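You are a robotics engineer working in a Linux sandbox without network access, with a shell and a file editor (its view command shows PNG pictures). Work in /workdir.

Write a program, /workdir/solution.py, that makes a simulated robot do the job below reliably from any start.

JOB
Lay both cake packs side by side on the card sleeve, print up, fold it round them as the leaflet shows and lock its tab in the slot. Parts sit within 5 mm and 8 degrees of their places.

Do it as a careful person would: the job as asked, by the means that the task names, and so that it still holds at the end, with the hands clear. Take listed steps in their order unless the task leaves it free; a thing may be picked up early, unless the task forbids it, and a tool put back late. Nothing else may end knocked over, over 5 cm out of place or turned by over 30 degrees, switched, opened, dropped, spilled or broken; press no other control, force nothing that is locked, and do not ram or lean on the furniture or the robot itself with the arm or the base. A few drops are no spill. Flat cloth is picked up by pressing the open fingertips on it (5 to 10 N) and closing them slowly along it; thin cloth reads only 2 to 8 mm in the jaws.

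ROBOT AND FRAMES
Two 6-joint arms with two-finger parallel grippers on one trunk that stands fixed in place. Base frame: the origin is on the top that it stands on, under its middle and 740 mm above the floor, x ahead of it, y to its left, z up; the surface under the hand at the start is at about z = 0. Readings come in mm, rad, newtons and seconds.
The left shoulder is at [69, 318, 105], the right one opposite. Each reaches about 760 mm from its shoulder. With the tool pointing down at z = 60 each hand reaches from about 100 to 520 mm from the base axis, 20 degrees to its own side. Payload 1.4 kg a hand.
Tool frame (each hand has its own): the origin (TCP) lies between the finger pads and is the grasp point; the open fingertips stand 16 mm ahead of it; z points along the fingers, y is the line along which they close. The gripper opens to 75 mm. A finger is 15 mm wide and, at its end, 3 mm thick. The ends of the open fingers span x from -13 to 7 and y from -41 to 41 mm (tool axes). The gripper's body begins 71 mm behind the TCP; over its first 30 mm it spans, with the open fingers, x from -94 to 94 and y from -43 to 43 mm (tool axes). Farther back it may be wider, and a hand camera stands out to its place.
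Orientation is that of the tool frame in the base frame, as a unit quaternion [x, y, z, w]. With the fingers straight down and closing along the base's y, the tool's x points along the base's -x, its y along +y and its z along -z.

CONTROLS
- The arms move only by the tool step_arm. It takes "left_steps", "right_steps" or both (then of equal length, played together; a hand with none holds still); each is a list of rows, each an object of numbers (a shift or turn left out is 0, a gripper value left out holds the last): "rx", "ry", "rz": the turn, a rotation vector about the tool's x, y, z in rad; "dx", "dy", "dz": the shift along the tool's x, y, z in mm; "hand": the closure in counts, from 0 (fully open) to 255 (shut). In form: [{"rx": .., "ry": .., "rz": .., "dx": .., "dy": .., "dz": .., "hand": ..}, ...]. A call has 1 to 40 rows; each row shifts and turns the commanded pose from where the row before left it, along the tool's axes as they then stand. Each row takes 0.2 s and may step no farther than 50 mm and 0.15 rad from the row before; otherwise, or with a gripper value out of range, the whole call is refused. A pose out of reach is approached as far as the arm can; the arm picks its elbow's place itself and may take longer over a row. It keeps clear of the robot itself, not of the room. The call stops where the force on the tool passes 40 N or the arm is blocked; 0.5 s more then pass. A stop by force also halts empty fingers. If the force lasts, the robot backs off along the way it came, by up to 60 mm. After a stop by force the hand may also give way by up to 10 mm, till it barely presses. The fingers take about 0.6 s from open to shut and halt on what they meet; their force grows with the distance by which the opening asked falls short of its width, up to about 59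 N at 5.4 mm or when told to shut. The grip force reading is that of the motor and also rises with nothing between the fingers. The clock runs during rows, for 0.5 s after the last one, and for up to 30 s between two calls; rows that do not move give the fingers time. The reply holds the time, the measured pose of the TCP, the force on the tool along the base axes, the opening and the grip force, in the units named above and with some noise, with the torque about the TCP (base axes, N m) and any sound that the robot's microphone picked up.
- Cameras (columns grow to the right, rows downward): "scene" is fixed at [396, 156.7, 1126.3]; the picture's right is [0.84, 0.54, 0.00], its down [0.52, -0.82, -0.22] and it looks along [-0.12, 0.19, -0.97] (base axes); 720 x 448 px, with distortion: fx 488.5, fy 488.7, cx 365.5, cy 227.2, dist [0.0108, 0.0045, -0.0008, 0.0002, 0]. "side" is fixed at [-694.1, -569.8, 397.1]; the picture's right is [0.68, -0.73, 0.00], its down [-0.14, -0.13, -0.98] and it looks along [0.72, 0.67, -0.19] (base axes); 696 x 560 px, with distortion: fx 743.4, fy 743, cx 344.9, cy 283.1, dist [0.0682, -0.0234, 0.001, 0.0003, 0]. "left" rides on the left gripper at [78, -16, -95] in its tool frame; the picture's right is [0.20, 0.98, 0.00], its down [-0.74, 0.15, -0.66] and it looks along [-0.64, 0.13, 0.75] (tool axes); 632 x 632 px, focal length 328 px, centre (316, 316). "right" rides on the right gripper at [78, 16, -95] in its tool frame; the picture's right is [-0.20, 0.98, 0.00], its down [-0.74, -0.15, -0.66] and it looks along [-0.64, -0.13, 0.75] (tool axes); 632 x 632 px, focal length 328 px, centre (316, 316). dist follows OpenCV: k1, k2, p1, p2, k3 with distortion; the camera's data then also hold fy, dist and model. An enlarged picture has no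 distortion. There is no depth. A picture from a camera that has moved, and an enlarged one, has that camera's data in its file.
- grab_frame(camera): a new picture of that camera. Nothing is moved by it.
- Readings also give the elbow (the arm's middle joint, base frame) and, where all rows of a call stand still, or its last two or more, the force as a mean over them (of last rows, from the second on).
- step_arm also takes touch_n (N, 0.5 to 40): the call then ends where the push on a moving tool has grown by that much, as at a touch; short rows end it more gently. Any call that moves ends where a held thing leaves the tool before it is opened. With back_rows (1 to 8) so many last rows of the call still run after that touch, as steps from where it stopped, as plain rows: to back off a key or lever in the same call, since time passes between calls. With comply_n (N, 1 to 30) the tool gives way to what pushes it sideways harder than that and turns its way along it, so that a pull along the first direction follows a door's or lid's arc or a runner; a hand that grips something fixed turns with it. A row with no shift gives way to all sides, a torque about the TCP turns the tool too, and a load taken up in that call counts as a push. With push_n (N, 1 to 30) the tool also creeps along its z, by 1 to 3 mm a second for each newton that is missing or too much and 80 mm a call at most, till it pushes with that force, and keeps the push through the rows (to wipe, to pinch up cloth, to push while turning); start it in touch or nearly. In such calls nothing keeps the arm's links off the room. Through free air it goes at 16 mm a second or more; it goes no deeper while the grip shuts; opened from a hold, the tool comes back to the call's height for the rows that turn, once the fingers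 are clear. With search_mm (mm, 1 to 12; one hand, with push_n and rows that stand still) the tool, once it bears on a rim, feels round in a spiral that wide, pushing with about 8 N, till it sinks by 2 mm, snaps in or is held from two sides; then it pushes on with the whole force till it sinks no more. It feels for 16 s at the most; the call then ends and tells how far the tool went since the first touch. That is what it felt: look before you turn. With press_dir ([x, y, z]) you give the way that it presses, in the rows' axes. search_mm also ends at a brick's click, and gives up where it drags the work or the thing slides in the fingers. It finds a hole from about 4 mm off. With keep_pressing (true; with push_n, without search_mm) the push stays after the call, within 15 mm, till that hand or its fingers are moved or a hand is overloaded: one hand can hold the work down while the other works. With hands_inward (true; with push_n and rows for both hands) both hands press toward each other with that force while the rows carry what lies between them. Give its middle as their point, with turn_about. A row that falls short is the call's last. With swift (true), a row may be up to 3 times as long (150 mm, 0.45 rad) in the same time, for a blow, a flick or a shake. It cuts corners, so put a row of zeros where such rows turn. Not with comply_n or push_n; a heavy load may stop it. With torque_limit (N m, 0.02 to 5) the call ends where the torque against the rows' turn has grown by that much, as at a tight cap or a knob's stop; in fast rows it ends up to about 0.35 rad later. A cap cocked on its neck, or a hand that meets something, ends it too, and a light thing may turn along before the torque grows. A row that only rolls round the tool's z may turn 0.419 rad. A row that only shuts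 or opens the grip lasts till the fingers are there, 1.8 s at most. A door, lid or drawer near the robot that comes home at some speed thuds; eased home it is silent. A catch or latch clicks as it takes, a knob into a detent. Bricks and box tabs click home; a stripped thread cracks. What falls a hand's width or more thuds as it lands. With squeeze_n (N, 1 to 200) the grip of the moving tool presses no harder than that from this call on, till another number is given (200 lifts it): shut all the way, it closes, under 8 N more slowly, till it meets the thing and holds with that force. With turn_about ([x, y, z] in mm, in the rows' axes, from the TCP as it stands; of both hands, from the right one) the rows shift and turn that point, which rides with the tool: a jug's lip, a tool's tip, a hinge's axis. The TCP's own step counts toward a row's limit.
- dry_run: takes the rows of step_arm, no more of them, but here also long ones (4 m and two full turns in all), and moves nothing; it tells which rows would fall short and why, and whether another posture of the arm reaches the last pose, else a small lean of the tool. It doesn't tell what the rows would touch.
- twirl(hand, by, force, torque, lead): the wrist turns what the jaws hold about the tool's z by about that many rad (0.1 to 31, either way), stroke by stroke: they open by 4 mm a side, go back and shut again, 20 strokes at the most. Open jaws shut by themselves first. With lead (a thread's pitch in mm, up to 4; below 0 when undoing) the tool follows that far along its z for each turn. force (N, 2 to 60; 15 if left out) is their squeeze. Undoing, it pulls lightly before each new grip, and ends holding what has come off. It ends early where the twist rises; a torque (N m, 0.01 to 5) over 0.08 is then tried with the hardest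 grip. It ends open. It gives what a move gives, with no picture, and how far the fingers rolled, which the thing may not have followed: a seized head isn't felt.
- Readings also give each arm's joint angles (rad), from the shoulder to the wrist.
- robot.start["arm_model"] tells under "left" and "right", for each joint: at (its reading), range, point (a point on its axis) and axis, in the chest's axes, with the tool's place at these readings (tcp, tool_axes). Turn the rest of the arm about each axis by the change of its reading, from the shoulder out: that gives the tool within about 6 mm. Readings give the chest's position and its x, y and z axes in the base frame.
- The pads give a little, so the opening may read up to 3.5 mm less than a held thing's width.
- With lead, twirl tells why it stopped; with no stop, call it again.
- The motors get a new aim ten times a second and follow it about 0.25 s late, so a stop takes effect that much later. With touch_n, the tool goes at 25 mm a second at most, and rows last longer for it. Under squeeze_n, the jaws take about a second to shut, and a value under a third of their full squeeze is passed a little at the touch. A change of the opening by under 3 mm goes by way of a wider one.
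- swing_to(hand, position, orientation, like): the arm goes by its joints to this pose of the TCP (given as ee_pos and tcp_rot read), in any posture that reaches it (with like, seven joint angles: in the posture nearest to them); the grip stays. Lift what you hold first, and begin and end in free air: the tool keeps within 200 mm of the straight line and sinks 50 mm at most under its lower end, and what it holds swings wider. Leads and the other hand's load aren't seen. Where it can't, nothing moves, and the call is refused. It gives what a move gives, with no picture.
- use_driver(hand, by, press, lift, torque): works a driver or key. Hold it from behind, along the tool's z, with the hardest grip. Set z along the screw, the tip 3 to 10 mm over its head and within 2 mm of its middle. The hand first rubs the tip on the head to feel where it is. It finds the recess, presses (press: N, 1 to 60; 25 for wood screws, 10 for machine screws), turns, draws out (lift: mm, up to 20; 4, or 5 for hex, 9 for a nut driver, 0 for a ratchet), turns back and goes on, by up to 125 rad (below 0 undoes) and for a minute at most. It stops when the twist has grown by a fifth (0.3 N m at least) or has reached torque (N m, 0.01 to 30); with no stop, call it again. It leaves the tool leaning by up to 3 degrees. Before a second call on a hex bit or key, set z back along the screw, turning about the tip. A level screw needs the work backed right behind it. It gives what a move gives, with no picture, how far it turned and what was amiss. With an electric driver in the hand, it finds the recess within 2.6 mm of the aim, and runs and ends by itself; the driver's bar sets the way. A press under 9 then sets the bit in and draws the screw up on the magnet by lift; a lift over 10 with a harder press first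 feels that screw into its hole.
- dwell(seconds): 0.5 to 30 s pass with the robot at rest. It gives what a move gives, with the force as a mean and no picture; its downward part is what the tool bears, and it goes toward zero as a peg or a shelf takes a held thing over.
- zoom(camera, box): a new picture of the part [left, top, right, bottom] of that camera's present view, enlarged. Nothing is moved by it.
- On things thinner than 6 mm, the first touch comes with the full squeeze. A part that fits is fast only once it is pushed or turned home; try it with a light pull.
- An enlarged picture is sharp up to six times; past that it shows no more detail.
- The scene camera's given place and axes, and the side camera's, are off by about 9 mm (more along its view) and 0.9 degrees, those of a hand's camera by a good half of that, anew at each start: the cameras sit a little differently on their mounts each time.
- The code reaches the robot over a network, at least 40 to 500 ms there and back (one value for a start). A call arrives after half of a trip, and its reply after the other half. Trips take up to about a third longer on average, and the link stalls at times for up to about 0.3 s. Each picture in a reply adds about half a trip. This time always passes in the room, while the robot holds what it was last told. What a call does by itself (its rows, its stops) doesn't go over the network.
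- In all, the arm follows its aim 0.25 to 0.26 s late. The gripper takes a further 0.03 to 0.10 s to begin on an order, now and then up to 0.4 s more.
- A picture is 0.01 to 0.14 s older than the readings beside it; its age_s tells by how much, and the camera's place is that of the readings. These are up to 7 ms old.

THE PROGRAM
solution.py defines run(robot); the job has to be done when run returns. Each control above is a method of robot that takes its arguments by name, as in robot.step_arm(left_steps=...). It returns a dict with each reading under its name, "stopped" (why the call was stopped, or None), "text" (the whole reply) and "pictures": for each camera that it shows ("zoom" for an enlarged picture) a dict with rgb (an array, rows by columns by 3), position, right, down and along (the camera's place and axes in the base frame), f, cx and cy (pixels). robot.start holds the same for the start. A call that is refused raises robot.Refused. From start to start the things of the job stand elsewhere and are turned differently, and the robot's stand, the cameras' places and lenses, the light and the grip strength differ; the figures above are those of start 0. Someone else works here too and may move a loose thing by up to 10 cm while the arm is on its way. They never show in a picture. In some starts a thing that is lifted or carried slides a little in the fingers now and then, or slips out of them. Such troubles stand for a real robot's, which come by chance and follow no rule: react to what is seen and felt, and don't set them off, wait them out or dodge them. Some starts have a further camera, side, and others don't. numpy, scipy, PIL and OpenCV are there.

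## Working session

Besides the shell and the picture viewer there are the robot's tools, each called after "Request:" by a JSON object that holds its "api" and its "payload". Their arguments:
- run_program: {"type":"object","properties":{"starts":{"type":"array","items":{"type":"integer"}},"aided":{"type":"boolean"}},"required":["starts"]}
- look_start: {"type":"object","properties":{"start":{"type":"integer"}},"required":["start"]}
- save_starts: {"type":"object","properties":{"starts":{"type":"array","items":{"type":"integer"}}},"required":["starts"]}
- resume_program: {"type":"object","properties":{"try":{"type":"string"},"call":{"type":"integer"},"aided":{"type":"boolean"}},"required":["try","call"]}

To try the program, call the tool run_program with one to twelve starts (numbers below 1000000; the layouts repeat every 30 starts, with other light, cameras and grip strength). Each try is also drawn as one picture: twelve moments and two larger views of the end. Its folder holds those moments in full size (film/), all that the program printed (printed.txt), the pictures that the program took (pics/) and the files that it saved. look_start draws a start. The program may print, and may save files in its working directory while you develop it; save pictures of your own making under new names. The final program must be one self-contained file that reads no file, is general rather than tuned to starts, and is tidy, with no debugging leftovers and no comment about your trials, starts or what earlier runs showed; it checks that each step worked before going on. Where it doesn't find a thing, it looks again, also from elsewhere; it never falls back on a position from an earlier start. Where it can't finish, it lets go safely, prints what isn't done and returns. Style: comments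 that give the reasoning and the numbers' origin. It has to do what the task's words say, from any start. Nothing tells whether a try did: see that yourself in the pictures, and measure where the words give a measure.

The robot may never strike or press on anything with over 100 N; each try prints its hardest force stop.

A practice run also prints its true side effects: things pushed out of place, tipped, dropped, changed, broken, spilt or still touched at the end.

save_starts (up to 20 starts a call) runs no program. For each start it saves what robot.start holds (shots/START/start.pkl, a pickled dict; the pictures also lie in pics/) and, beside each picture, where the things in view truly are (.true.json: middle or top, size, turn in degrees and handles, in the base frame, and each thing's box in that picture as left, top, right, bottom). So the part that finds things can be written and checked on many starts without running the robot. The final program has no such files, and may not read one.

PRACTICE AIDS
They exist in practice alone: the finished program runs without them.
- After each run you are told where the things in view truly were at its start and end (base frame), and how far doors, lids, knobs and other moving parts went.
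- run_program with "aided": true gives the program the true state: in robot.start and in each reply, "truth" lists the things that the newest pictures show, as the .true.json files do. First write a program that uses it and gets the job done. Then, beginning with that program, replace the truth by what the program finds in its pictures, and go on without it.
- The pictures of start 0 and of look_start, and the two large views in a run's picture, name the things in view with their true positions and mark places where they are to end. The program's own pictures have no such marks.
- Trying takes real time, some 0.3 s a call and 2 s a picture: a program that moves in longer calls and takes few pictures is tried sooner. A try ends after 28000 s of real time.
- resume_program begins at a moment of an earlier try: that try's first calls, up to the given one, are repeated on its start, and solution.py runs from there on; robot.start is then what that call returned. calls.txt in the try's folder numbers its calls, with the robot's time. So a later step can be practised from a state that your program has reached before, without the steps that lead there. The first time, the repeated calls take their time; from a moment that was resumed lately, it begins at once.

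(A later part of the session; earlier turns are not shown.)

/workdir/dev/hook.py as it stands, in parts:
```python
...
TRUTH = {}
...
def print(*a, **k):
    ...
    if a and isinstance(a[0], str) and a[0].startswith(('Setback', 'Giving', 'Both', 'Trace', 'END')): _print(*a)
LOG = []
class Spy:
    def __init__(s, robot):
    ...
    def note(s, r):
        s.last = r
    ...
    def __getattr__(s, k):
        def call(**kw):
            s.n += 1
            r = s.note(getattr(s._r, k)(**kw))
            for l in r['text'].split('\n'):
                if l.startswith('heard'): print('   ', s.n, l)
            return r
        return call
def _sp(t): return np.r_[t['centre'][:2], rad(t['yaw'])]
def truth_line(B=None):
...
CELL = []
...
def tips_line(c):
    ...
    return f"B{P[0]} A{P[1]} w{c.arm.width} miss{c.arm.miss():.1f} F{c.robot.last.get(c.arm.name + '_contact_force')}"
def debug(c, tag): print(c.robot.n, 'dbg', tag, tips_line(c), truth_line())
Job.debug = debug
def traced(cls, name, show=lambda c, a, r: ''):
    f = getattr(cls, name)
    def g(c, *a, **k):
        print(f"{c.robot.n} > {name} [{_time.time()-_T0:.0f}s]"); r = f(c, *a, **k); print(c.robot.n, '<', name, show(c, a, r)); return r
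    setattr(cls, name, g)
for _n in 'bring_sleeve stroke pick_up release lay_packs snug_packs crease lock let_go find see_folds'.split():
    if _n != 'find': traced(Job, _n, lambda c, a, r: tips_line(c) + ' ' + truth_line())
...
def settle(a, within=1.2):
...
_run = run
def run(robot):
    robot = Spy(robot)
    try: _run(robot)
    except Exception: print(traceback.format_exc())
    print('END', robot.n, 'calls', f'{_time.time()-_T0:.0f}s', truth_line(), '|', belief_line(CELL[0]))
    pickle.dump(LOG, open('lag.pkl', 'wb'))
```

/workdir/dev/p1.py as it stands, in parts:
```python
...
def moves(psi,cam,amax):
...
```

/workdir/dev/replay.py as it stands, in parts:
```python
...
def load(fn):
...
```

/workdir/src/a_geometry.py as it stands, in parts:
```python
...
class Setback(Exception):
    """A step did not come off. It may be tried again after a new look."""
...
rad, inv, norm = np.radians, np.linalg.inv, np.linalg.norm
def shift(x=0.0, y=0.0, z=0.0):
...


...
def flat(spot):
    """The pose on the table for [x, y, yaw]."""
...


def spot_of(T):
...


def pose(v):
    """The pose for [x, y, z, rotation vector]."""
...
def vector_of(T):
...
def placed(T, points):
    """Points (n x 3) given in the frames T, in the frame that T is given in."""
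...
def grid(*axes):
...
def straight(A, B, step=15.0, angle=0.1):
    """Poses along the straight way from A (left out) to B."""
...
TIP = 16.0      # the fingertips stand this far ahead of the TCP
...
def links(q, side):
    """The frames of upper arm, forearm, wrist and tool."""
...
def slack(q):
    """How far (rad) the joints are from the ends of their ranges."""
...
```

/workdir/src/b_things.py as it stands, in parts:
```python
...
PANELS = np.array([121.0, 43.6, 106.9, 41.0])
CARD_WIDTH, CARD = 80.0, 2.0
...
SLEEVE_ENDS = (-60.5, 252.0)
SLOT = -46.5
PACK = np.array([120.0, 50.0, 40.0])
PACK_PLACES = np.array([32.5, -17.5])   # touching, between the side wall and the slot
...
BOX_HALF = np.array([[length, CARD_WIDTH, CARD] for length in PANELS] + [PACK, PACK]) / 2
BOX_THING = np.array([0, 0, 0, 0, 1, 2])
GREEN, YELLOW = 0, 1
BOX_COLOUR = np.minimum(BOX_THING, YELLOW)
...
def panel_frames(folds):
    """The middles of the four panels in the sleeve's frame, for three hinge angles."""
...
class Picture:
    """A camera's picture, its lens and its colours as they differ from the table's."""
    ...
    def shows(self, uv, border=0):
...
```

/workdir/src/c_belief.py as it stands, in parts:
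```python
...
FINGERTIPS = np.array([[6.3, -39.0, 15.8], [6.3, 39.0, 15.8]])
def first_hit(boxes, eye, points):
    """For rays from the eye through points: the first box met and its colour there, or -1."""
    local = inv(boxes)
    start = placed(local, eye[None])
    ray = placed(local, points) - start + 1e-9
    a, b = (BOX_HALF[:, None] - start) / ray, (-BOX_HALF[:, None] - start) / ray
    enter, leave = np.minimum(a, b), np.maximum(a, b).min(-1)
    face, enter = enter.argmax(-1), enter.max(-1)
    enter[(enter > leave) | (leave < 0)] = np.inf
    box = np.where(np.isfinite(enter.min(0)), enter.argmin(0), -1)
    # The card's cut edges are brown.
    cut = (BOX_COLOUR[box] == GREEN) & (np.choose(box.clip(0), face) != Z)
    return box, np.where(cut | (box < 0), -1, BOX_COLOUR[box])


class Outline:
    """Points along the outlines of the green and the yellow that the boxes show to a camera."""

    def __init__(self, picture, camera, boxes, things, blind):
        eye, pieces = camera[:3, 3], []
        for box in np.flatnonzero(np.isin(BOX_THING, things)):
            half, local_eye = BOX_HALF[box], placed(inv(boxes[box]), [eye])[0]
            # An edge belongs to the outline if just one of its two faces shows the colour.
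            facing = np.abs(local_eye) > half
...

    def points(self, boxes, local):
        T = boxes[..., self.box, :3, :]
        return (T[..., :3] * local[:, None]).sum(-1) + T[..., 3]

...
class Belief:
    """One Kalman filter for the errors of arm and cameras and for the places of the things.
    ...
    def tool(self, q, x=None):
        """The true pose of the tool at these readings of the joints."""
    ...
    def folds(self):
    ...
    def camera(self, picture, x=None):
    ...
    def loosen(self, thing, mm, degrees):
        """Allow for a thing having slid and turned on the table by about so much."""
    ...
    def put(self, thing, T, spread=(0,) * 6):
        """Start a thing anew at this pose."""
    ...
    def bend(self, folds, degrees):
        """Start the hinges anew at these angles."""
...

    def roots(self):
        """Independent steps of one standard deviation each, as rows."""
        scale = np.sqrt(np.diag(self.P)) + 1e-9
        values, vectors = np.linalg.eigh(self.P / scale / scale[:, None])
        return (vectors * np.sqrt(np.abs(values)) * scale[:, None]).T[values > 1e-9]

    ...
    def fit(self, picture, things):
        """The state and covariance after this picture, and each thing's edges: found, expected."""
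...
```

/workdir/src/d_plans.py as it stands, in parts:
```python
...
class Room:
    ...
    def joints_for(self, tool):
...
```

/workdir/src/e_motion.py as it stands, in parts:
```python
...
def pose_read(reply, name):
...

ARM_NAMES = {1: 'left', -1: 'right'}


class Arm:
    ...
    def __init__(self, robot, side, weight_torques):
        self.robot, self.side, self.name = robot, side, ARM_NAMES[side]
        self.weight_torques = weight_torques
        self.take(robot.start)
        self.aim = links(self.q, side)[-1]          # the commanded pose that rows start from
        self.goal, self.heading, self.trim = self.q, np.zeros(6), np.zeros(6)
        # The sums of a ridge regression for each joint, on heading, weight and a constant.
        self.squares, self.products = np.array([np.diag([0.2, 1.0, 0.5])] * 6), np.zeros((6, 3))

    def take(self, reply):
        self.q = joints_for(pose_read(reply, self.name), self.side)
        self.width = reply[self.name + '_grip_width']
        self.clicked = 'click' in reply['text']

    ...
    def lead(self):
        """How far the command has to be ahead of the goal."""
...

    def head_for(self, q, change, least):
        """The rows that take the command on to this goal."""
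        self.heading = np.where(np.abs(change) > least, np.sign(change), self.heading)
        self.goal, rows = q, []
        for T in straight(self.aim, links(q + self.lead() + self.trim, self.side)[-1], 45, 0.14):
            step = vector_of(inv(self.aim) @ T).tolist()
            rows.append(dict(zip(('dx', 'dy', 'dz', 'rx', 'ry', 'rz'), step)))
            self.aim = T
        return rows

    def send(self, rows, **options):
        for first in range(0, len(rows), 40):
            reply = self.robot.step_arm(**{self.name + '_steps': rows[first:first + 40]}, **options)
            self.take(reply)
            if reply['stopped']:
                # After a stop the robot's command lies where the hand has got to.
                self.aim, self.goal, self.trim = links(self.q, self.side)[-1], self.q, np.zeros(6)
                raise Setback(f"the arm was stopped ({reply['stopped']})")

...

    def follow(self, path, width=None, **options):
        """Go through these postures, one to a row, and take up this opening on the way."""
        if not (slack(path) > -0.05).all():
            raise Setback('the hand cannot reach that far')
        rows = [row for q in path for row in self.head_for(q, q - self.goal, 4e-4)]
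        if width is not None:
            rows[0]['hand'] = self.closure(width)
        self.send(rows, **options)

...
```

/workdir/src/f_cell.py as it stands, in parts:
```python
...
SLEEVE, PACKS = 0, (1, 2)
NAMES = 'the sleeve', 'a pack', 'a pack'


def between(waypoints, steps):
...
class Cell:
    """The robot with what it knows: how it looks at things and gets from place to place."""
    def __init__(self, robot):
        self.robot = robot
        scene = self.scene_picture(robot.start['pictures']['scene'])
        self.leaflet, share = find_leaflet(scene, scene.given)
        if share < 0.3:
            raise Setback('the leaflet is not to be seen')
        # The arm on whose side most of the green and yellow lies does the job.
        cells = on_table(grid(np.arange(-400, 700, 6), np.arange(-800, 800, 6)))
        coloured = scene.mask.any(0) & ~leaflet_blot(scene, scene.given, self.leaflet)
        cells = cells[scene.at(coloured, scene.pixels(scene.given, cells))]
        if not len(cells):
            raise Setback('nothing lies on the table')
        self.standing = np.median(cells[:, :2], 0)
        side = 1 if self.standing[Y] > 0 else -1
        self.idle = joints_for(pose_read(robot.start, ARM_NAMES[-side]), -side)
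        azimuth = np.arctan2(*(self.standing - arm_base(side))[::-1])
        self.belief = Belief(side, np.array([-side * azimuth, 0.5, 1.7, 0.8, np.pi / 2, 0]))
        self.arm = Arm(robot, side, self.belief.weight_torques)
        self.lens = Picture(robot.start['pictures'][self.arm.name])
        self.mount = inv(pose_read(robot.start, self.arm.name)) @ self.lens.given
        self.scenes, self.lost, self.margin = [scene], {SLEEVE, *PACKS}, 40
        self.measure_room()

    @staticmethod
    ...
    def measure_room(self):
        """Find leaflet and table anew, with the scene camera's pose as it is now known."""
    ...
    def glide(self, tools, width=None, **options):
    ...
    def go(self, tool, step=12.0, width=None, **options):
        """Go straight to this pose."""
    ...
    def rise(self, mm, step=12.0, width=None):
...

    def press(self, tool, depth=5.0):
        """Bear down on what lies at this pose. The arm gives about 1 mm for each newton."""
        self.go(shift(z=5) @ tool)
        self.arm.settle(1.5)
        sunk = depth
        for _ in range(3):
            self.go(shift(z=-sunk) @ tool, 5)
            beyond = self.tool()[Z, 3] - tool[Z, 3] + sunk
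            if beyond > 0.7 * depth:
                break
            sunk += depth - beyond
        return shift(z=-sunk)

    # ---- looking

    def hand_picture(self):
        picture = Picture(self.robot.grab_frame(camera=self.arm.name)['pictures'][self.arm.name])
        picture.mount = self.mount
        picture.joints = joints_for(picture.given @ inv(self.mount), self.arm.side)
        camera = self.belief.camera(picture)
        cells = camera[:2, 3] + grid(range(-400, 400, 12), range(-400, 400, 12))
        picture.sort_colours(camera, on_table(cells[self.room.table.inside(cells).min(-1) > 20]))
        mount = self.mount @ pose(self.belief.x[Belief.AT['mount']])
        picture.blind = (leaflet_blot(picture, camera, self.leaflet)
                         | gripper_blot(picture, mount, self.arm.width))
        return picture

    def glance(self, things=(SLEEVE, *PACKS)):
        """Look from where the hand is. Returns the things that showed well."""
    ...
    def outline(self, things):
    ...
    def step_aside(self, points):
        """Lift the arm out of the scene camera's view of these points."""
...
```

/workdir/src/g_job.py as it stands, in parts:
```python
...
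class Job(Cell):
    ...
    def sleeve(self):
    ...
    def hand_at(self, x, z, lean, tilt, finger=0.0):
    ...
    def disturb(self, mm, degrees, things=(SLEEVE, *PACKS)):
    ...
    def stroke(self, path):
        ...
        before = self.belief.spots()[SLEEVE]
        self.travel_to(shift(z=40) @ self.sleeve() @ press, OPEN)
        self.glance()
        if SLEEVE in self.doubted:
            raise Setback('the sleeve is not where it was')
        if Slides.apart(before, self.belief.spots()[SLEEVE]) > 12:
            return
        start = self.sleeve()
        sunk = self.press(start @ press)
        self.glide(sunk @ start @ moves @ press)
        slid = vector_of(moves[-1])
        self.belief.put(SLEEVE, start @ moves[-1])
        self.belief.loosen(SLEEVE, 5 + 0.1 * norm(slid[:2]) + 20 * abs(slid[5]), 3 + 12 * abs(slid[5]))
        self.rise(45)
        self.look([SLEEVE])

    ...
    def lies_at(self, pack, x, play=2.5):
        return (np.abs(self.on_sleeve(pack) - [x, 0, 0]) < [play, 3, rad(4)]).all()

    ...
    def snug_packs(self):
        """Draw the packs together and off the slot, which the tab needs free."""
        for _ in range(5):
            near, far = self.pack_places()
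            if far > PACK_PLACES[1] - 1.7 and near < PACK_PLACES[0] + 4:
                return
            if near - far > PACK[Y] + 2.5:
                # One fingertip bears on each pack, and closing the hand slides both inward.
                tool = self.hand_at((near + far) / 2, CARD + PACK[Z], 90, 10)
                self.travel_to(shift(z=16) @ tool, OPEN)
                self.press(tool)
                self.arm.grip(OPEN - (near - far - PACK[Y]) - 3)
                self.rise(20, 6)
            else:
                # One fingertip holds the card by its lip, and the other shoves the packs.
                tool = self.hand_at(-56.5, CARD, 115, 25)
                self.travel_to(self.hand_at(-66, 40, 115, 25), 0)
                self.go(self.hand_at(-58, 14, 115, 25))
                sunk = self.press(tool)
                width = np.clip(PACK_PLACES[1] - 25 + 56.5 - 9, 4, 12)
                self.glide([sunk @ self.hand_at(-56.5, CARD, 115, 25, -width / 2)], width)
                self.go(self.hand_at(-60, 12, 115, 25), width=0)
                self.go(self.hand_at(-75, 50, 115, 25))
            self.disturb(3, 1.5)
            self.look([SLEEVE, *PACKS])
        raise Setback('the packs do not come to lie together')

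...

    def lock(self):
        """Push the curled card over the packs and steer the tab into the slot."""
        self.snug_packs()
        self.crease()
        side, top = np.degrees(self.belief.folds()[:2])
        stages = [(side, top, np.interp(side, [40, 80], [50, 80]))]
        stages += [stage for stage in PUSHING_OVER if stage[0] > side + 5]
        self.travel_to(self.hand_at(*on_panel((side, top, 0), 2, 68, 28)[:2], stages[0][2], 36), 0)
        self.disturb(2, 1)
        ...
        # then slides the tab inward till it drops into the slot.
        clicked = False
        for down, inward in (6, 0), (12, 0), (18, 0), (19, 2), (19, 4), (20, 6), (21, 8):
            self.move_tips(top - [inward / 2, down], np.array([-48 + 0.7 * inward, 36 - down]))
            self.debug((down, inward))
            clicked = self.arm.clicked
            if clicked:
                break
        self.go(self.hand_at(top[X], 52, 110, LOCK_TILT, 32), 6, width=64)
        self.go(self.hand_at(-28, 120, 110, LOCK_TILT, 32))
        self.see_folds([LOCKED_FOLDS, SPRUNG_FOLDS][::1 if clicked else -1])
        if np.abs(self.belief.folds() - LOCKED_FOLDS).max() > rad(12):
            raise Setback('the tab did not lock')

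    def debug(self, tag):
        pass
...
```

View /workdir/view/a.jpg

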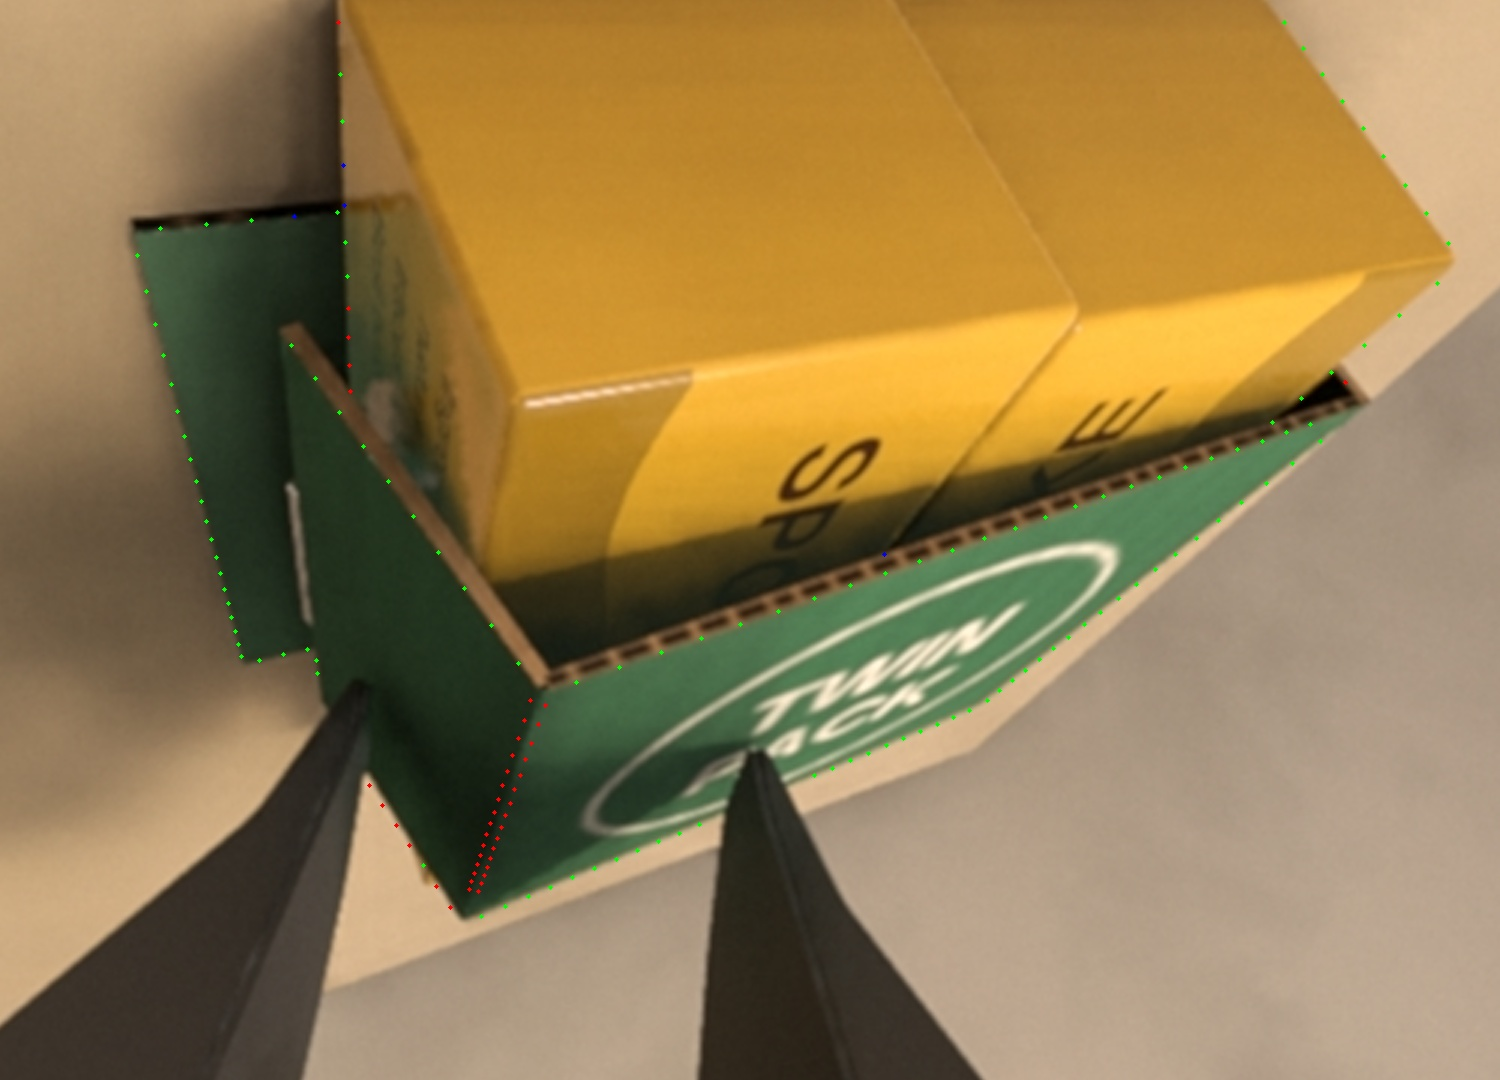

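```bash
cd /workdir && python3 - <<'EOF'
s=open('src/c_belief.py').read()
old=s[s.index("    # The card's cut edges are brown."):s.index("class Outline")]
new='''    # The card's cut edges are brown: its long sides, and its two ends where they face the eye.
    ends = np.array([start[0, 0, X] < 0, False, False, start[3, 0, X] > 0, False, False])
    face = np.choose(box.clip(0), face)
    cut = (BOX_COLOUR[box] == GREEN) & ((face == Y) | (face == X) & ends[box])
    return box, np.where(cut | (box < 0), -1, BOX_COLOUR[box])


'''
s=s.replace(old,new)
open('src/c_belief.py','w').write(s)
EOF
cat > dev/t_see.py <<'EOF'
exec(open('/workdir/dev/replay.py').read())
sw=[]
for fn in sorted(glob.glob(sys.argv[1]+'/see*.pkl')):
    B,p,d=load(fn)
    x,P,found,exp=B.fit(p,d['things'])
    s=x[Belief.AT['swell']];sw.append(s)
    T=d['truth'];f=[T.get('card sleeve '+k,{}).get('now',-1) for k in ('side wall','top panel','tab wall')]
    print(fn[-7:-4],found,exp,s,np.degrees(x[Belief.AT['folds']]).round(1),f)
print(np.mean(sw,0),np.std(sw,0))
EOF
python3 dev/t_see.py runs/034_start29; python3 dev/t_lock.py | cut -c1-170
```

```text
002 [ 0  0 94] [ 0  0 94] [0.   0.25] [ 0.   0.  19.9] [-0.0, -1, -1]
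004 [134   0 104] [134   0 104] [-0.15 -0.3 ] [ 0.   0.  19.3] [-0.0, -0.0, 20.0]
006 [162   0   0] [168   0   0] [-0.46  0.  ] [-0.   0.  19.5] [-0.0, -0.0, 20.0]
008 [ 0 85 71] [ 0 85 71] [ 0. -0.] [-0.   0.  19.6] [-0.0, -0.0, 20.0]
010 [179   0   0] [184   0   0] [-0.42  0.  ] [-0.   0.  19.6] [-0.0, -0.0, 20.0]
012 [  0 102   0] [  0 104   0] [ 0. -0.] [-0.   0.  19.9] [-0.0, -0.0, 20.0]
018 [75 76 57] [76 78 57] [0.22 0.03] [ 0.  -0.  19.9] [-0.0, -0.0, 20.0]
029 [ 91 104  40] [ 91 104  40] [ 0.27 -0.1 ] [-0.  -0.  19.9] [-0.0, -0.0, 20.0]
031 [101  22  43] [101  22  43] [ 0.3  -0.14] [-0.  -0.  19.9] [-0.0, -0.0, 20.0]
037 [91 15 23] [122  15  23] [0.17 0.05] [-0.  -0.  19.8] [0.0, 0.0, 20.0]
039 [87 14 44] [120  14  44] [ 0.18 -0.21] [-0.  -0.  19.9] [0.0, 0.0, 20.0]
047 [124  34   0] [124  34   0] [0.13 0.  ] [-0.  -0.  20.2] [0.0, -0.0, 20.0]
050 [121   0   0] [121   0   0] [-0.06  0.  ] [-0.  -0.  20.8] [0.0, -0.0, 20.0]
056 [144   0   9] [148   0   9] [-0.1   0.05] [-0.  -0.  20.4] [-0.0, 0.0, 20.0]
058 [131   0   0] [132   0   0] [-0.07  0.  ] [-0.  -0.  20.1] [-0.0, 0.0, 20.0]
064 [130   0  10] [134   0  10] [0.   0.04] [-0.  -0.  19.9] [0.0, -0.0, 20.0]
066 [130   0   0] [131   0   0] [-0.1  0. ] [-0.  -0.  19.7] [0.0, -0.0, 20.0]
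072 [157   0   0] [159   0   0] [-0.13  0.  ] [-0.  -0.  19.7] [0.0, 0.0, 20.0]
074 [130   0   0] [131   0   0] [-0.2  0. ] [-0.  -0.  19.5] [0.0, 0.0, 20.0]
081 [151   0   6] [153   0   6] [-0.16  0.01] [-0.  -0.  19.4] [-0.0, 0.0, 20.0]
083 [143   0   0] [143   0   0] [-0.23  0.  ] [-0.  -0.  19.4] [-0.0, 0.0, 20.0]
092 [154   0   6] [154   0   6] [-0.24  0.05] [-0.  -0.  19.3] [0.0, 0.0, 20.0]
094 [131   0   0] [133   0   0] [-0.2  0. ] [-0.  -0.  19.3] [0.0, 0.0, 20.0]
102 [156   0   8] [158   0   8] [-0.14 -0.03] [-0.  -0.  19.3] [0.0, -0.0, 19.9]
104 [131   0   0] [133   0   0] [-0.29  0.  ] [-0.  -0.  19.2] [0.0, -0.0, 19.9]
112 [157   0   8] [161   0   8] [-0.16 -0.05] [-0.  -0.  19.2] [0.0, -0.0, 19.9]
114 [135   0   0] [137   0   0] [-0.37  0.  ] [-0.  -0.  19.2] [0.0, -0.0, 19.9]
121 [159   0   9] [164   0   9] [-0.16 -0.05] [-0.  -0.  19.2] [-0.0, 0.0, 19.9]
123 [  0   0 104] [  0   0 104] [ 0.  -0.1] [-0.  -0.  19.2] [-0.0, 0.0, 19.9]
130 [98  0 73] [98  0 76] [ 0.04 -0.18] [-0.  -0.  19.2] [-0.0, 0.0, 19.9]
140 [105   0  96] [105   0  96] [ 0.27 -0.31] [-0.  -0.  19.1] [0.1, -0.1, 19.9]
142 [ 47 104  68] [ 47 104  68] [ 0.14 -0.12] [-0.  -0.  19.1] [0.1, -0.1, 19.9]
148 [18 59 46] [18 59 46] [-0.02 -0.26] [-0.  -0.  19.1] [0.1, -0.1, 19.9]
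160 [70 76 54] [70 77 54] [ 0.32 -0.13] [-0.   0.  19.1] [0.1, -0.1, 19.9]
168 [109  53  64] [114  53  64] [ 0.14 -0.19] [-0.   0.  19.1] [0.1, -0.1, 19.9]
195 [94 47 56] [104  47  63] [ 0.03 -0.17] [40.3 24.4 64.5] [39.0, 25.3, 64.5]
217 [119  58  63] [130  58  64] [-0.05  0.02] [52.4 57.2 71.8] [52.8, 57.4, 70.0]
220 [112  61  56] [130  61  62] [ 0.32 -0.  ] [52.  57.7 71.6] [52.8, 57.4, 70.0]
240 [113  66  60] [129  66  60] [-0.01  0.09] [53.3 58.2 71.3] [52.9, 59.1, 68.1]
243 [109  66  55] [128  66  57] [0.22 0.05] [53.2 58.4 71.5] [52.9, 59.1, 68.1]
264 [116  66  60] [132  66  60] [-0.14  0.07] [52.4 59.5 72.3] [53.0, 59.7, 69.8]
267 [113  65  59] [129  66  59] [0.25 0.09] [52.3 59.8 72.4] [53.0, 59.7, 69.8]
290 [115  62  60] [130  63  60] [-0.09  0.06] [52.9 59.5 72.7] [53.1, 59.9, 70.2]
293 [112  60  56] [129  61  57] [0.28 0.08] [52.8 59.7 72.5] [53.1, 59.9, 70.2]
314 [114  64  56] [131  64  57] [0.05 0.08] [53.4 59.3 73. ] [53.1, 60.0, 70.0]
317 [114  61  56] [129  64  57] [0.33 0.06] [53.2 59.5 72.8] [53.1, 60.0, 70.0]
339 [115  60  59] [131  60  60] [0.04 0.09] [52.8 59.7 70.6] [53.1, 60.0, 68.5]
[-0.01 -0.02] [0.2  0.11]
start        ({0, 1, 2}, set()) [108  19  26] [111  22  27] [81.8 89.5 85. ] [82.1 89.4 85.9] tongue [-49.41  17.53] [-48.83  17.05] err [-0.58  0.48] sd [0.17 0.28] swel
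hover        ({0, 1, 2}, set()) [107  16  25] [110  22  27] [82.  92.9 80.8] [82.3 92.8 81.7] tongue [-50.76  11.05] [-50.21  10.5 ] err [-0.54  0.55] sd [0.18 0.23] swel
0 steer -41  ({0, 1, 2}, set()) [108  17  27] [110  20  27] [81.8 95.6 85.2] [82.3 95.3 86.2] tongue [-45.75   5.26] [-45.22   4.94] err [-0.53  0.32] sd [0.16 0.19] swel
0 land       ({0, 1, 2}, set()) [106  18  27] [107  18  27] [82.4 96.5 89.1] [83.1 96.  90. ] tongue [-42.14   2.27] [-41.84   1.97] err [-0.3  0.3] sd [0.2  0.17] swell 
0 hover      ({0, 1, 2}, set()) [107  18  25] [108  19  27] [82.1 96.2 84.9] [82.5 95.9 85.8] tongue [-45.62   3.82] [-45.11   3.44] err [-0.51  0.38] sd [0.18 0.18] swel
1 steer -42  ({0, 1, 2}, set()) [106  18  26] [107  19  26] [82.9 96.  89.9] [83.4 95.6 90.9] tongue [-41.94   2.4 ] [-41.45   2.18] err [-0.49  0.22] sd [0.2  0.16] swel
1 land       ({0, 1, 2}, set()) [106  19  27] [107  19  27] [82.7 96.3 89.7] [83.2 95.9 90.5] tongue [-41.9    2.11] [-41.53   1.97] err [-0.37  0.14] sd [0.2  0.15] swel
1 hover      ({0, 1, 2}, set()) [104  19  26] [106  20  27] [82.5 97.2 82.4] [83.  96.9 83.7] tongue [-46.74   1.2 ] [-45.99   0.74] err [-0.75  0.47] sd [0.26 0.17] swel
2 steer -42.7 ({0, 1, 2}, set()) [103  17  26] [105  18  27] [82.4 97.2 82.4] [82.9 96.9 83.7] tongue [-46.76   1.34] [-45.99   0.92] err [-0.77  0.42] sd [0.26 0.17] swe
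2 land       ({0, 1, 2}, set()) [104  20  27] [105  21  27] [82.5 97.3 82.7] [82.9 96.9 83.7] tongue [-46.44   0.97] [-45.99   0.92] err [-0.45  0.05] sd [0.29 0.16] swel
2 hover      ({0, 1, 2}, set()) [103  20  27] [106  20  27] [82.4 97.3 82. ] [82.9 96.9 83.7] tongue [-46.94   1.14] [-45.99   0.92] err [-0.95  0.21] sd [0.24 0.17] swel
3 steer -43.4 ({0, 1, 2}, set()) [103  18  27] [106  20  27] [82.5 97.3 82.1] [82.9 96.9 83.7] tongue [-46.91   1.12] [-45.99   0.92] err [-0.92  0.19] sd [0.27 0.17] swe
```

```bash
cd /workdir && python3 - <<'EOF'
s=open('src/c_belief.py').read()
old=s[s.index('class Outline'):s.index('    def points(self, boxes')]
new='''def edge_points():
    """Rows along the boxes' edges, 4 mm apart: the box, a point and the point 1 mm on."""
    rows = []
    for box, along, a, b in grid(range(6), range(3), [-1, 1], [-1, 1]).astype(int):
        half = BOX_HALF[box]
        P = np.tile(np.roll([0.0, a, b], along) * half, (int(half[along] / 2), 1))
        P[:, along] = np.linspace(-1, 1, len(P)) * (half[along] - 2.5)
        rows.append(np.c_[np.full(len(P), box), P, P + np.eye(3)[along]])
    return np.concatenate(rows)


EDGES = edge_points()


class Outline:
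    """The points of the boxes' edges at which a camera sees their green or yellow end."""

    def __init__(self, picture, camera, boxes, things, blind):
        rows = EDGES[np.isin(BOX_THING[EDGES[:, 0].astype(int)], things)]
        self.box, eye = rows[:, 0].astype(int), camera[:3, 3]
        world = self.points(boxes, rows[:, 1:4])
        uv = picture.pixels(camera, world)
        normal = (picture.pixels(camera, self.points(boxes, rows[:, 4:])) - uv)[:, ::-1] * [1, -1]
        length = norm(normal, axis=-1)
        at = np.flatnonzero(picture.shows(uv, 8) & (length > 0.15) & ~picture.at(blind, uv))
        normal /= np.maximum(length, 1e-9)[:, None]

        def seen(pixels):
            """Whether the box and its colour show this far out from the edge."""
            size = norm(world[at] - eye, axis=-1, keepdims=True) / picture.focal[0]
            box, colour = first_hit(boxes, eye, world[at] + pixels * size * normal[at] @ camera[:3, :2].T)
            return box == self.box[at], colour == BOX_COLOUR[self.box[at]]

        (box_in, colour_in), (box_out, colour_out) = seen(-0.3), seen(0.3)
        normal[at[colour_out]] *= -1
        at = at[(box_in | box_out) & (colour_in != colour_out)]
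        for pixels in -4, -2, 1.5, 3:
            at = at[seen(pixels)[1] == (pixels < 0)]
        self.box, self.local, self.normal = self.box[at], rows[at, 1:4], normal[at]
        self.colour, self.thing = BOX_COLOUR[self.box], BOX_THING[self.box]

'''
s=s.replace(old,new)
open('src/c_belief.py','w').write(s)
EOF
time python3 dev/t_see.py runs/034_start29 | tail -22; python3 dev/t_lock.py | cut -c1-170
```

```text
114 [135   0   0] [137   0   0] [-0.37  0.  ] [-0.  -0.  19.2] [0.0, -0.0, 19.9]
121 [159   0   9] [164   0   9] [-0.16 -0.05] [-0.  -0.  19.2] [-0.0, 0.0, 19.9]
123 [  0   0 104] [  0   0 104] [ 0.  -0.1] [-0.  -0.  19.2] [-0.0, 0.0, 19.9]
130 [98  0 73] [98  0 76] [ 0.04 -0.18] [-0.  -0.  19.2] [-0.0, 0.0, 19.9]
140 [105   0  96] [105   0  96] [ 0.27 -0.31] [-0.  -0.  19.1] [0.1, -0.1, 19.9]
142 [ 48 104  68] [ 48 104  68] [ 0.15 -0.12] [-0.  -0.  19.1] [0.1, -0.1, 19.9]
148 [18 59 46] [18 59 46] [-0.02 -0.26] [-0.  -0.  19.1] [0.1, -0.1, 19.9]
160 [64 76 54] [64 77 54] [ 0.32 -0.12] [-0.   0.  19.1] [0.1, -0.1, 19.9]
168 [109  53  64] [114  53  64] [ 0.15 -0.17] [-0.   0.  19.1] [0.1, -0.1, 19.9]
195 [95 47 55] [105  47  63] [ 0.04 -0.15] [40.3 24.4 64.5] [39.0, 25.3, 64.5]
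217 [128  59  63] [137  59  64] [-0.16  0.03] [52.6 57.2 71.2] [52.8, 57.4, 70.0]
220 [119  61  54] [137  61  62] [ 0.23 -0.01] [51.6 58.2 71.2] [52.8, 57.4, 70.0]
240 [125  66  58] [132  66  58] [-0.2  -0.04] [52.7 59.1 69.9] [52.9, 59.1, 68.1]
243 [112  66  55] [133  66  57] [0.1  0.09] [52.3 59.5 70.6] [52.9, 59.1, 68.1]
264 [127  69  59] [142  69  59] [-0.18  0.01] [51.9 60.2 71.4] [53.0, 59.7, 69.8]
267 [117  65  57] [134  66  58] [0.16 0.05] [51.8 60.4 71.6] [53.0, 59.7, 69.8]
290 [138  72  59] [157  74  59] [-0.09  0.07] [52.6 59.9 71.9] [53.1, 59.9, 70.2]
293 [121  62  56] [139  63  58] [0.17 0.09] [52.3 60.3 71.9] [53.1, 59.9, 70.2]
314 [125  64  55] [135  64  56] [-0.15  0.04] [52.7 60.1 71.8] [53.1, 60.0, 70.0]
317 [116  64  54] [133  65  56] [0.22 0.  ] [52.5 60.3 72.1] [53.1, 60.0, 70.0]
339 [119  60  58] [135  60  59] [-0.01  0.05] [52.5 60.1 69.9] [53.1, 60.0, 68.5]
[-0.03 -0.03] [0.19 0.1 ]
start        ({0, 1, 2}, set()) [126  19  27] [135  21  28] [82.1 89.2 85.2] [82.1 89.4 85.9] tongue [-49.45  17.55] [-48.83  17.05] err [-0.62  0.5 ] sd [0.16 0.27] swel
hover        ({0, 1, 2}, set()) [129  16  25] [134  23  27] [82.2 92.8 80.9] [82.3 92.8 81.7] tongue [-50.81  10.98] [-50.21  10.5 ] err [-0.59  0.48] sd [0.15 0.21] swel
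0 steer -41  ({0, 1, 2}, set()) [129  18  27] [133  20  27] [82.  95.5 85.3] [82.3 95.3 86.2] tongue [-45.79   5.24] [-45.22   4.94] err [-0.58  0.3 ] sd [0.14 0.18] swel
0 land       ({0, 1, 2}, set()) [127  17  27] [129  17  27] [82.5 96.4 89. ] [83.1 96.  90. ] tongue [-42.29   2.27] [-41.84   1.97] err [-0.45  0.3 ] sd [0.17 0.16] swel
0 hover      ({0, 1, 2}, set()) [107  18  25] [110  21  26] [82.1 96.1 84.9] [82.5 95.9 85.8] tongue [-45.63   3.85] [-45.11   3.44] err [-0.52  0.42] sd [0.16 0.17] swel
1 steer -42  ({0, 1, 2}, set()) [106  18  26] [108  19  26] [82.9 95.9 89.9] [83.4 95.6 90.9] tongue [-41.94   2.41] [-41.45   2.18] err [-0.49  0.23] sd [0.2  0.16] swel
1 land       ({0, 1, 2}, set()) [106  19  26] [108  19  27] [82.8 96.3 89.6] [83.2 95.9 90.5] tongue [-41.92   2.1 ] [-41.53   1.97] err [-0.38  0.13] sd [0.2  0.16] swel
1 hover      ({0, 1, 2}, set()) [104  19  26] [106  20  27] [82.5 97.2 82.4] [83.  96.9 83.7] tongue [-46.73   1.17] [-45.99   0.74] err [-0.74  0.44] sd [0.26 0.17] swel
2 steer -42.7 ({0, 1, 2}, set()) [104  17  26] [105  17  27] [82.5 97.2 82.6] [82.9 96.9 83.7] tongue [-46.59   1.31] [-45.99   0.92] err [-0.6   0.39] sd [0.25 0.17] swe
2 land       ({0, 1, 2}, set()) [104  20  27] [106  21  27] [82.6 97.3 82.6] [82.9 96.9 83.7] tongue [-46.55   0.96] [-45.99   0.92] err [-0.56  0.04] sd [0.29 0.16] swel
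2 hover      ({0, 1, 2}, set()) [104  19  27] [107  19  27] [82.5 97.3 82.1] [82.9 96.9 83.7] tongue [-46.87   1.08] [-45.99   0.92] err [-0.88  0.16] sd [0.22 0.17] swel
3 steer -43.4 ({0, 1, 2}, set()) [106  18  27] [108  20  27] [82.6 97.1 82.8] [82.9 96.9 83.7] tongue [-46.46   1.1 ] [-45.99   0.92] err [-0.46  0.17] sd [0.24 0.17] swe
real	0m15.891s
user	0m21.852s
sys	0m0.166s
```

```bash
cd /workdir && python3 - <<'EOF'
def sub(fn,pairs):
    s=open(fn).read()
    for a,b in pairs:
        if isinstance(a,tuple):
            i=s.index(a[0]); j=s.index(a[1],i) if a[1] else len(s); s=s[:i]+b+s[j:]
        else:
            assert s.count(a)==1,(fn,a,s.count(a)); s=s.replace(a,b)
    open(fn,'w').write(s)
open('dev/ed.py','w').write('''def sub(fn,*pairs):
    fn='/workdir/'+fn; s=open(fn).read()
    for a,b in pairs:
        if isinstance(a,tuple):
            i=s.index(a[0]); j=s.index(a[1],i) if a[1] else len(s); s=s[:i]+b+s[j:]
        else:
            assert s.count(a)==1,(fn,a,s.count(a)); s=s.replace(a,b)
    open(fn,'w').write(s)
''')
sub('src/b_things.py',[("SLOT = -46.5\n","SLOT, TAB = -46.5, 3.0                  # the 4 mm slot's middle, and the tab's length\n")])
sub('src/c_belief.py',[('''    def roots(self):''','''    def pin_world(self):
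        """Fix the world's shift and turn on the table, which the hand's camera would let drift."""
        at = [self.AT['offsets'].start, self.AT['shift'].start + X, self.AT['shift'].start + Y]
        self.P = self.P - self.P[:, at] @ np.linalg.solve(self.P[np.ix_(at, at)], self.P[at])
        self.P[at] = self.P[:, at] = 0

    def roots(self):''')])
sub('src/e_motion.py',[
("ARM_NAMES = {1: 'left', -1: 'right'}\n","ARM_NAMES = {1: 'left', -1: 'right'}\nSTIFFNESS = np.array([100, 100, 100, 10, 10, 10])   # N m per rad that a joint trails its command\n"),
("        self.take(robot.start)\n","        self.clicked = False\n        self.take(robot.start)\n"),
("self.clicked = 'click' in reply['text']","self.clicked |= 'click' in reply['text']"),
(('    def head_for(','    def send('),'''    def bearing(self, force):
        """How far the command has to be ahead for the fingertips to push with this force."""
        near = self.goal + np.r_[np.zeros((1, 6)), 1e-4 * np.eye(6)]
        tips = placed(links(near, self.side)[-1], [[0, 0, TIP]])[:, 0] / 1000
        return (tips[1:] - tips[0]) / 1e-4 @ force / STIFFNESS

    def head_for(self, q, change, least, force=(0, 0, 0)):
        """The rows that take the command on to this goal."""
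        self.heading = np.where(np.abs(change) > least, np.sign(change), self.heading)
        self.goal, rows = q, []
        command = links(q + self.lead() + self.trim + self.bearing(force), self.side)[-1]
        for T in straight(self.aim, command, 45, 0.14):
            step = vector_of(inv(self.aim) @ T).tolist()
            rows.append(dict(zip(('dx', 'dy', 'dz', 'rx', 'ry', 'rz'), step)))
            self.aim = T
        return rows

'''),
(('    def follow(','        if width is not None'),'''    def follow(self, path, width=None, force=(0, 0, 0), **options):
        """Go through these postures, one to a row, with this opening and pushing so hard."""
        if not (slack(path) > -0.05).all():
            raise Setback('the hand cannot reach that far')
        rows = [row for q, push in zip(path, np.broadcast_to(force, (len(path), 3)))
                for row in self.head_for(q, q - self.goal, 4e-4, push)]
'''),
])
sub('src/f_cell.py',[
(('    def press(','    # ---- looking'),'''    def press(self, tool, newtons):
        """Bear down on what lies at about this pose. Returns the shift to where it really lies."""
        self.go(shift(z=5) @ tool)
        self.arm.settle(1.5)
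        self.glide(shift(z=[2, 0, 0, 0]) @ tool, force=np.outer([0, 0, 0.5, 1], DOWN * newtons))
        sunk = 0
        for _ in range(2):
            beyond = self.tool()[Z, 3] - tool[Z, 3] - sunk
            sunk += min(beyond, 3)
            if beyond > -2:
                break
            self.glide([shift(z=sunk) @ tool], force=DOWN * newtons)
        return shift(z=sunk)

'''),
("NAMES = 'the sleeve', 'a pack', 'a pack'\n","NAMES = 'the sleeve', 'a pack', 'a pack'\nDOWN = np.array([0.0, 0.0, -1.0])\n"),
("        picture = Picture(self.robot.grab_frame(camera=self.arm.name)['pictures'][self.arm.name])\n",
 "        reply = self.robot.grab_frame(camera=self.arm.name)\n        self.arm.clicked |= 'click' in reply['text']\n        picture = Picture(reply['pictures'][self.arm.name])\n"),
("        self.measure_room()\n        self.margin = 14","        self.belief.pin_world()\n        self.measure_room()\n        self.margin = 14"),
])
sub('src/g_job.py',[
(("        sunk = self.press(start @ press)","        self.rise(45)"),'''        tools = self.press(start @ press, 8) @ start @ moves @ press
        pressed = self.tool()
        # The card's friction on the table, about a third of the push, would tip the soft wrist.
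        ways = np.gradient(placed(tools, FINGERTIPS), axis=0)
        drag = (ways / (norm(ways, axis=-1, keepdims=True) + 0.01)).mean(1)
        self.glide(tools, force=8 * (DOWN + 0.33 * drag))
        self.belief.put(SLEEVE, flat(spot_of(self.tool() @ inv(pressed) @ start)))
        slid = vector_of(moves[-1])
        self.debug(('stroke', spot_of(moves[-1]), spot_of(inv(start) @ self.sleeve())))
        self.belief.loosen(SLEEVE, 5 + 0.1 * norm(slid[:2]) + 20 * abs(slid[5]), 3 + 12 * abs(slid[5]))
'''),
("                self.press(tool)\n","                self.press(tool, 5)\n"),
("sunk = self.press(tool)\n","sunk = self.press(tool, 5)\n"),
("115, 25, -width / 2)], width)","115, 25, -width / 2)], width, force=5 * DOWN)"),
("[play, 3, rad(4)]","[play, 2.5, rad(4)]"),
(("        self.arm.settle(1.5)\n        self.debug('ready')","        self.go(self.hand_at(top[X], 52"),'''        self.belief.bend(rad([82, 89, 86]), 5)
        clicked = self.tuck_in()
'''),
("    def lock(self):",'''    def see_tab(self):
        """Where (x, z) the end of the tab is now."""
        self.disturb(2, 1)
        self.belief.bend(self.belief.folds().copy(), 4)
        if SLEEVE not in self.glance():
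            raise Setback('the tab cannot be made out')
        return (panel_frames(self.belief.folds())[3] @ shift(PANELS[3] / 2 + TAB))[[X, Z], 3]

    def tuck_in(self):
        """Lower the tab into the slot by sight. Returns whether it clicked."""
        # The arm can't make small sideways moves, but the opening can: each mm of closing
        # brings the tab 1.2 mm inward. It sinks 1.5 mm for each mm that the hand does.
        aim, width, self.arm.clicked = SLOT, self.arm.width, False
        for _ in range(16):
            x, z = self.see_tab()
            self.debug(('tab', x, z, aim))
            if self.arm.clicked:
                break
            if z < 7.5 and abs(aim - x) < 0.8:
                hover = self.belief.tool(self.arm.goal)
                self.glide(shift(z=np.array([-0.4, -0.7, -0.7]) * z) @ hover,
                           force=np.outer([0, 0.5, 1], 3 * DOWN))
                if self.arm.clicked:
                    break
                aim -= np.clip(self.see_tab()[0] - SLOT, -1.5, 1.5)
                self.debug(('missed', aim))
                self.go(shift(z=1.5) @ hover, 3)
            elif z < CARD + 0.7:
                self.rise(2.5)
            else:
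                width = np.clip(width - np.clip((aim - x) / 1.2, -5, 5), 30, 62)
                self.rise(min(6 - z, 0) / 1.5, 4, width)
        return self.arm.clicked

    def lock(self):'''),
("            raise Setback('the tab did not lock')\n","            raise Setback('the tab did not lock')\n        self.step_aside(self.outline(PACKS)[1:])\n"),
])
sub('dev/hook.py',[
("            r = s.note(getattr(s._r, k)(**kw))\n","""            r = s.note(getattr(s._r, k)(**kw))
            if k == 'step_arm' and CELL:
                a = CELL[0].arm; FORCES.append((s.n, a.side, joints_for(pose_read(r, a.name), a.side), joints_for(a.aim, a.side), r[a.name + '_contact_force'], r[a.name + '_torque']))
"""),
("LOG = []\n","LOG = []; FORCES = []; RESUME = None\n"),
("def traced(cls","""class Pk(pickle.Pickler):
    def persistent_id(s, o):
        if isinstance(o, Spy): return 'robot'
        if isinstance(o, type) and globals().get(o.__name__) is o and o.__name__ in 'Job Cell Arm Belief Room Table Slides Picture'.split(): return o.__name__
    def reducer_override(s, o):
        if isinstance(o, (Job, Arm, Belief, Room, Table, Slides, Picture)):
            d = dict(o.__dict__)
            if isinstance(o, Job): d['scenes'] = d['scenes'][:2]
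            return copyreg._reconstructor, (type(o), object, None), d
        return NotImplemented
import copyreg, gzip
def checkpoint(c, name):
    with gzip.open(f'ck{c.robot.n:03d}_{name}.pkl', 'wb', compresslevel=1) as f: Pk(f).dump(c)
def restore(fn, robot):
    u = pickle.Unpickler(gzip.open(fn)); u.persistent_load = lambda k: robot if k == 'robot' else globals()[k]
    return u.load()
def traced(cls"""),
("""        print(f"{c.robot.n} > {name}""","""        if name in ('bring_sleeve', 'lay_packs', 'lock', 'crease', 'tuck_in'): checkpoint(c, name)
        print(f"{c.robot.n} > {name}"""),
("crease lock let_go","crease lock tuck_in let_go"),
("    try: _run(robot)\n","""    try:
        if RESUME:
            job = restore(RESUME[0], robot); robot.n = int(RESUME[0].split('/ck')[1][:3]); CELL[:] = [job]
            RESUME[1](job)
        else: _run(robot)
"""),
("pickle.dump(LOG, open('lag.pkl', 'wb'))","pickle.dump((LOG, FORCES), open('lag.pkl', 'wb'))"),
("def debug(c, tag): print(c.robot.n, 'dbg', tag, tips_line(c), truth_line())","""def true_tab():
    try: return (panel_frames(rad([TRUTH['card sleeve ' + k]['now'] for k in ('side wall', 'top panel', 'tab wall')]))[3] @ shift(23.5))[[0, 2], 3]
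    except KeyError: return ''
def debug(c, tag):
    if tag[0] == 'stroke': tag = f"stroke {tag[1] * [1, 1, 57.3]} read {tag[2] * [1, 1, 57.3]} true {spot_of(inv(BEFORE[0]) @ flat(_sp(TRUTH['card sleeve']))) * [1, 1, 57.3] if BEFORE else ''}"
    elif tag[0] in ('tab', 'missed'): tag = f'{tag[0]} {np.array(tag[1:])} true {true_tab()}'
    print(c.robot.n, 'dbg', tag, tips_line(c), truth_line())
BEFORE = []
_press = Cell.press
def press(c, *a):
    r = _press(c, *a); BEFORE[:] = [flat(_sp(TRUTH['card sleeve']))] if 'card sleeve' in TRUTH else []; return r
Cell.press = press"""),
])
EOF
dev/build.sh dev/hook.py
```

```text
2004 solution.py
```

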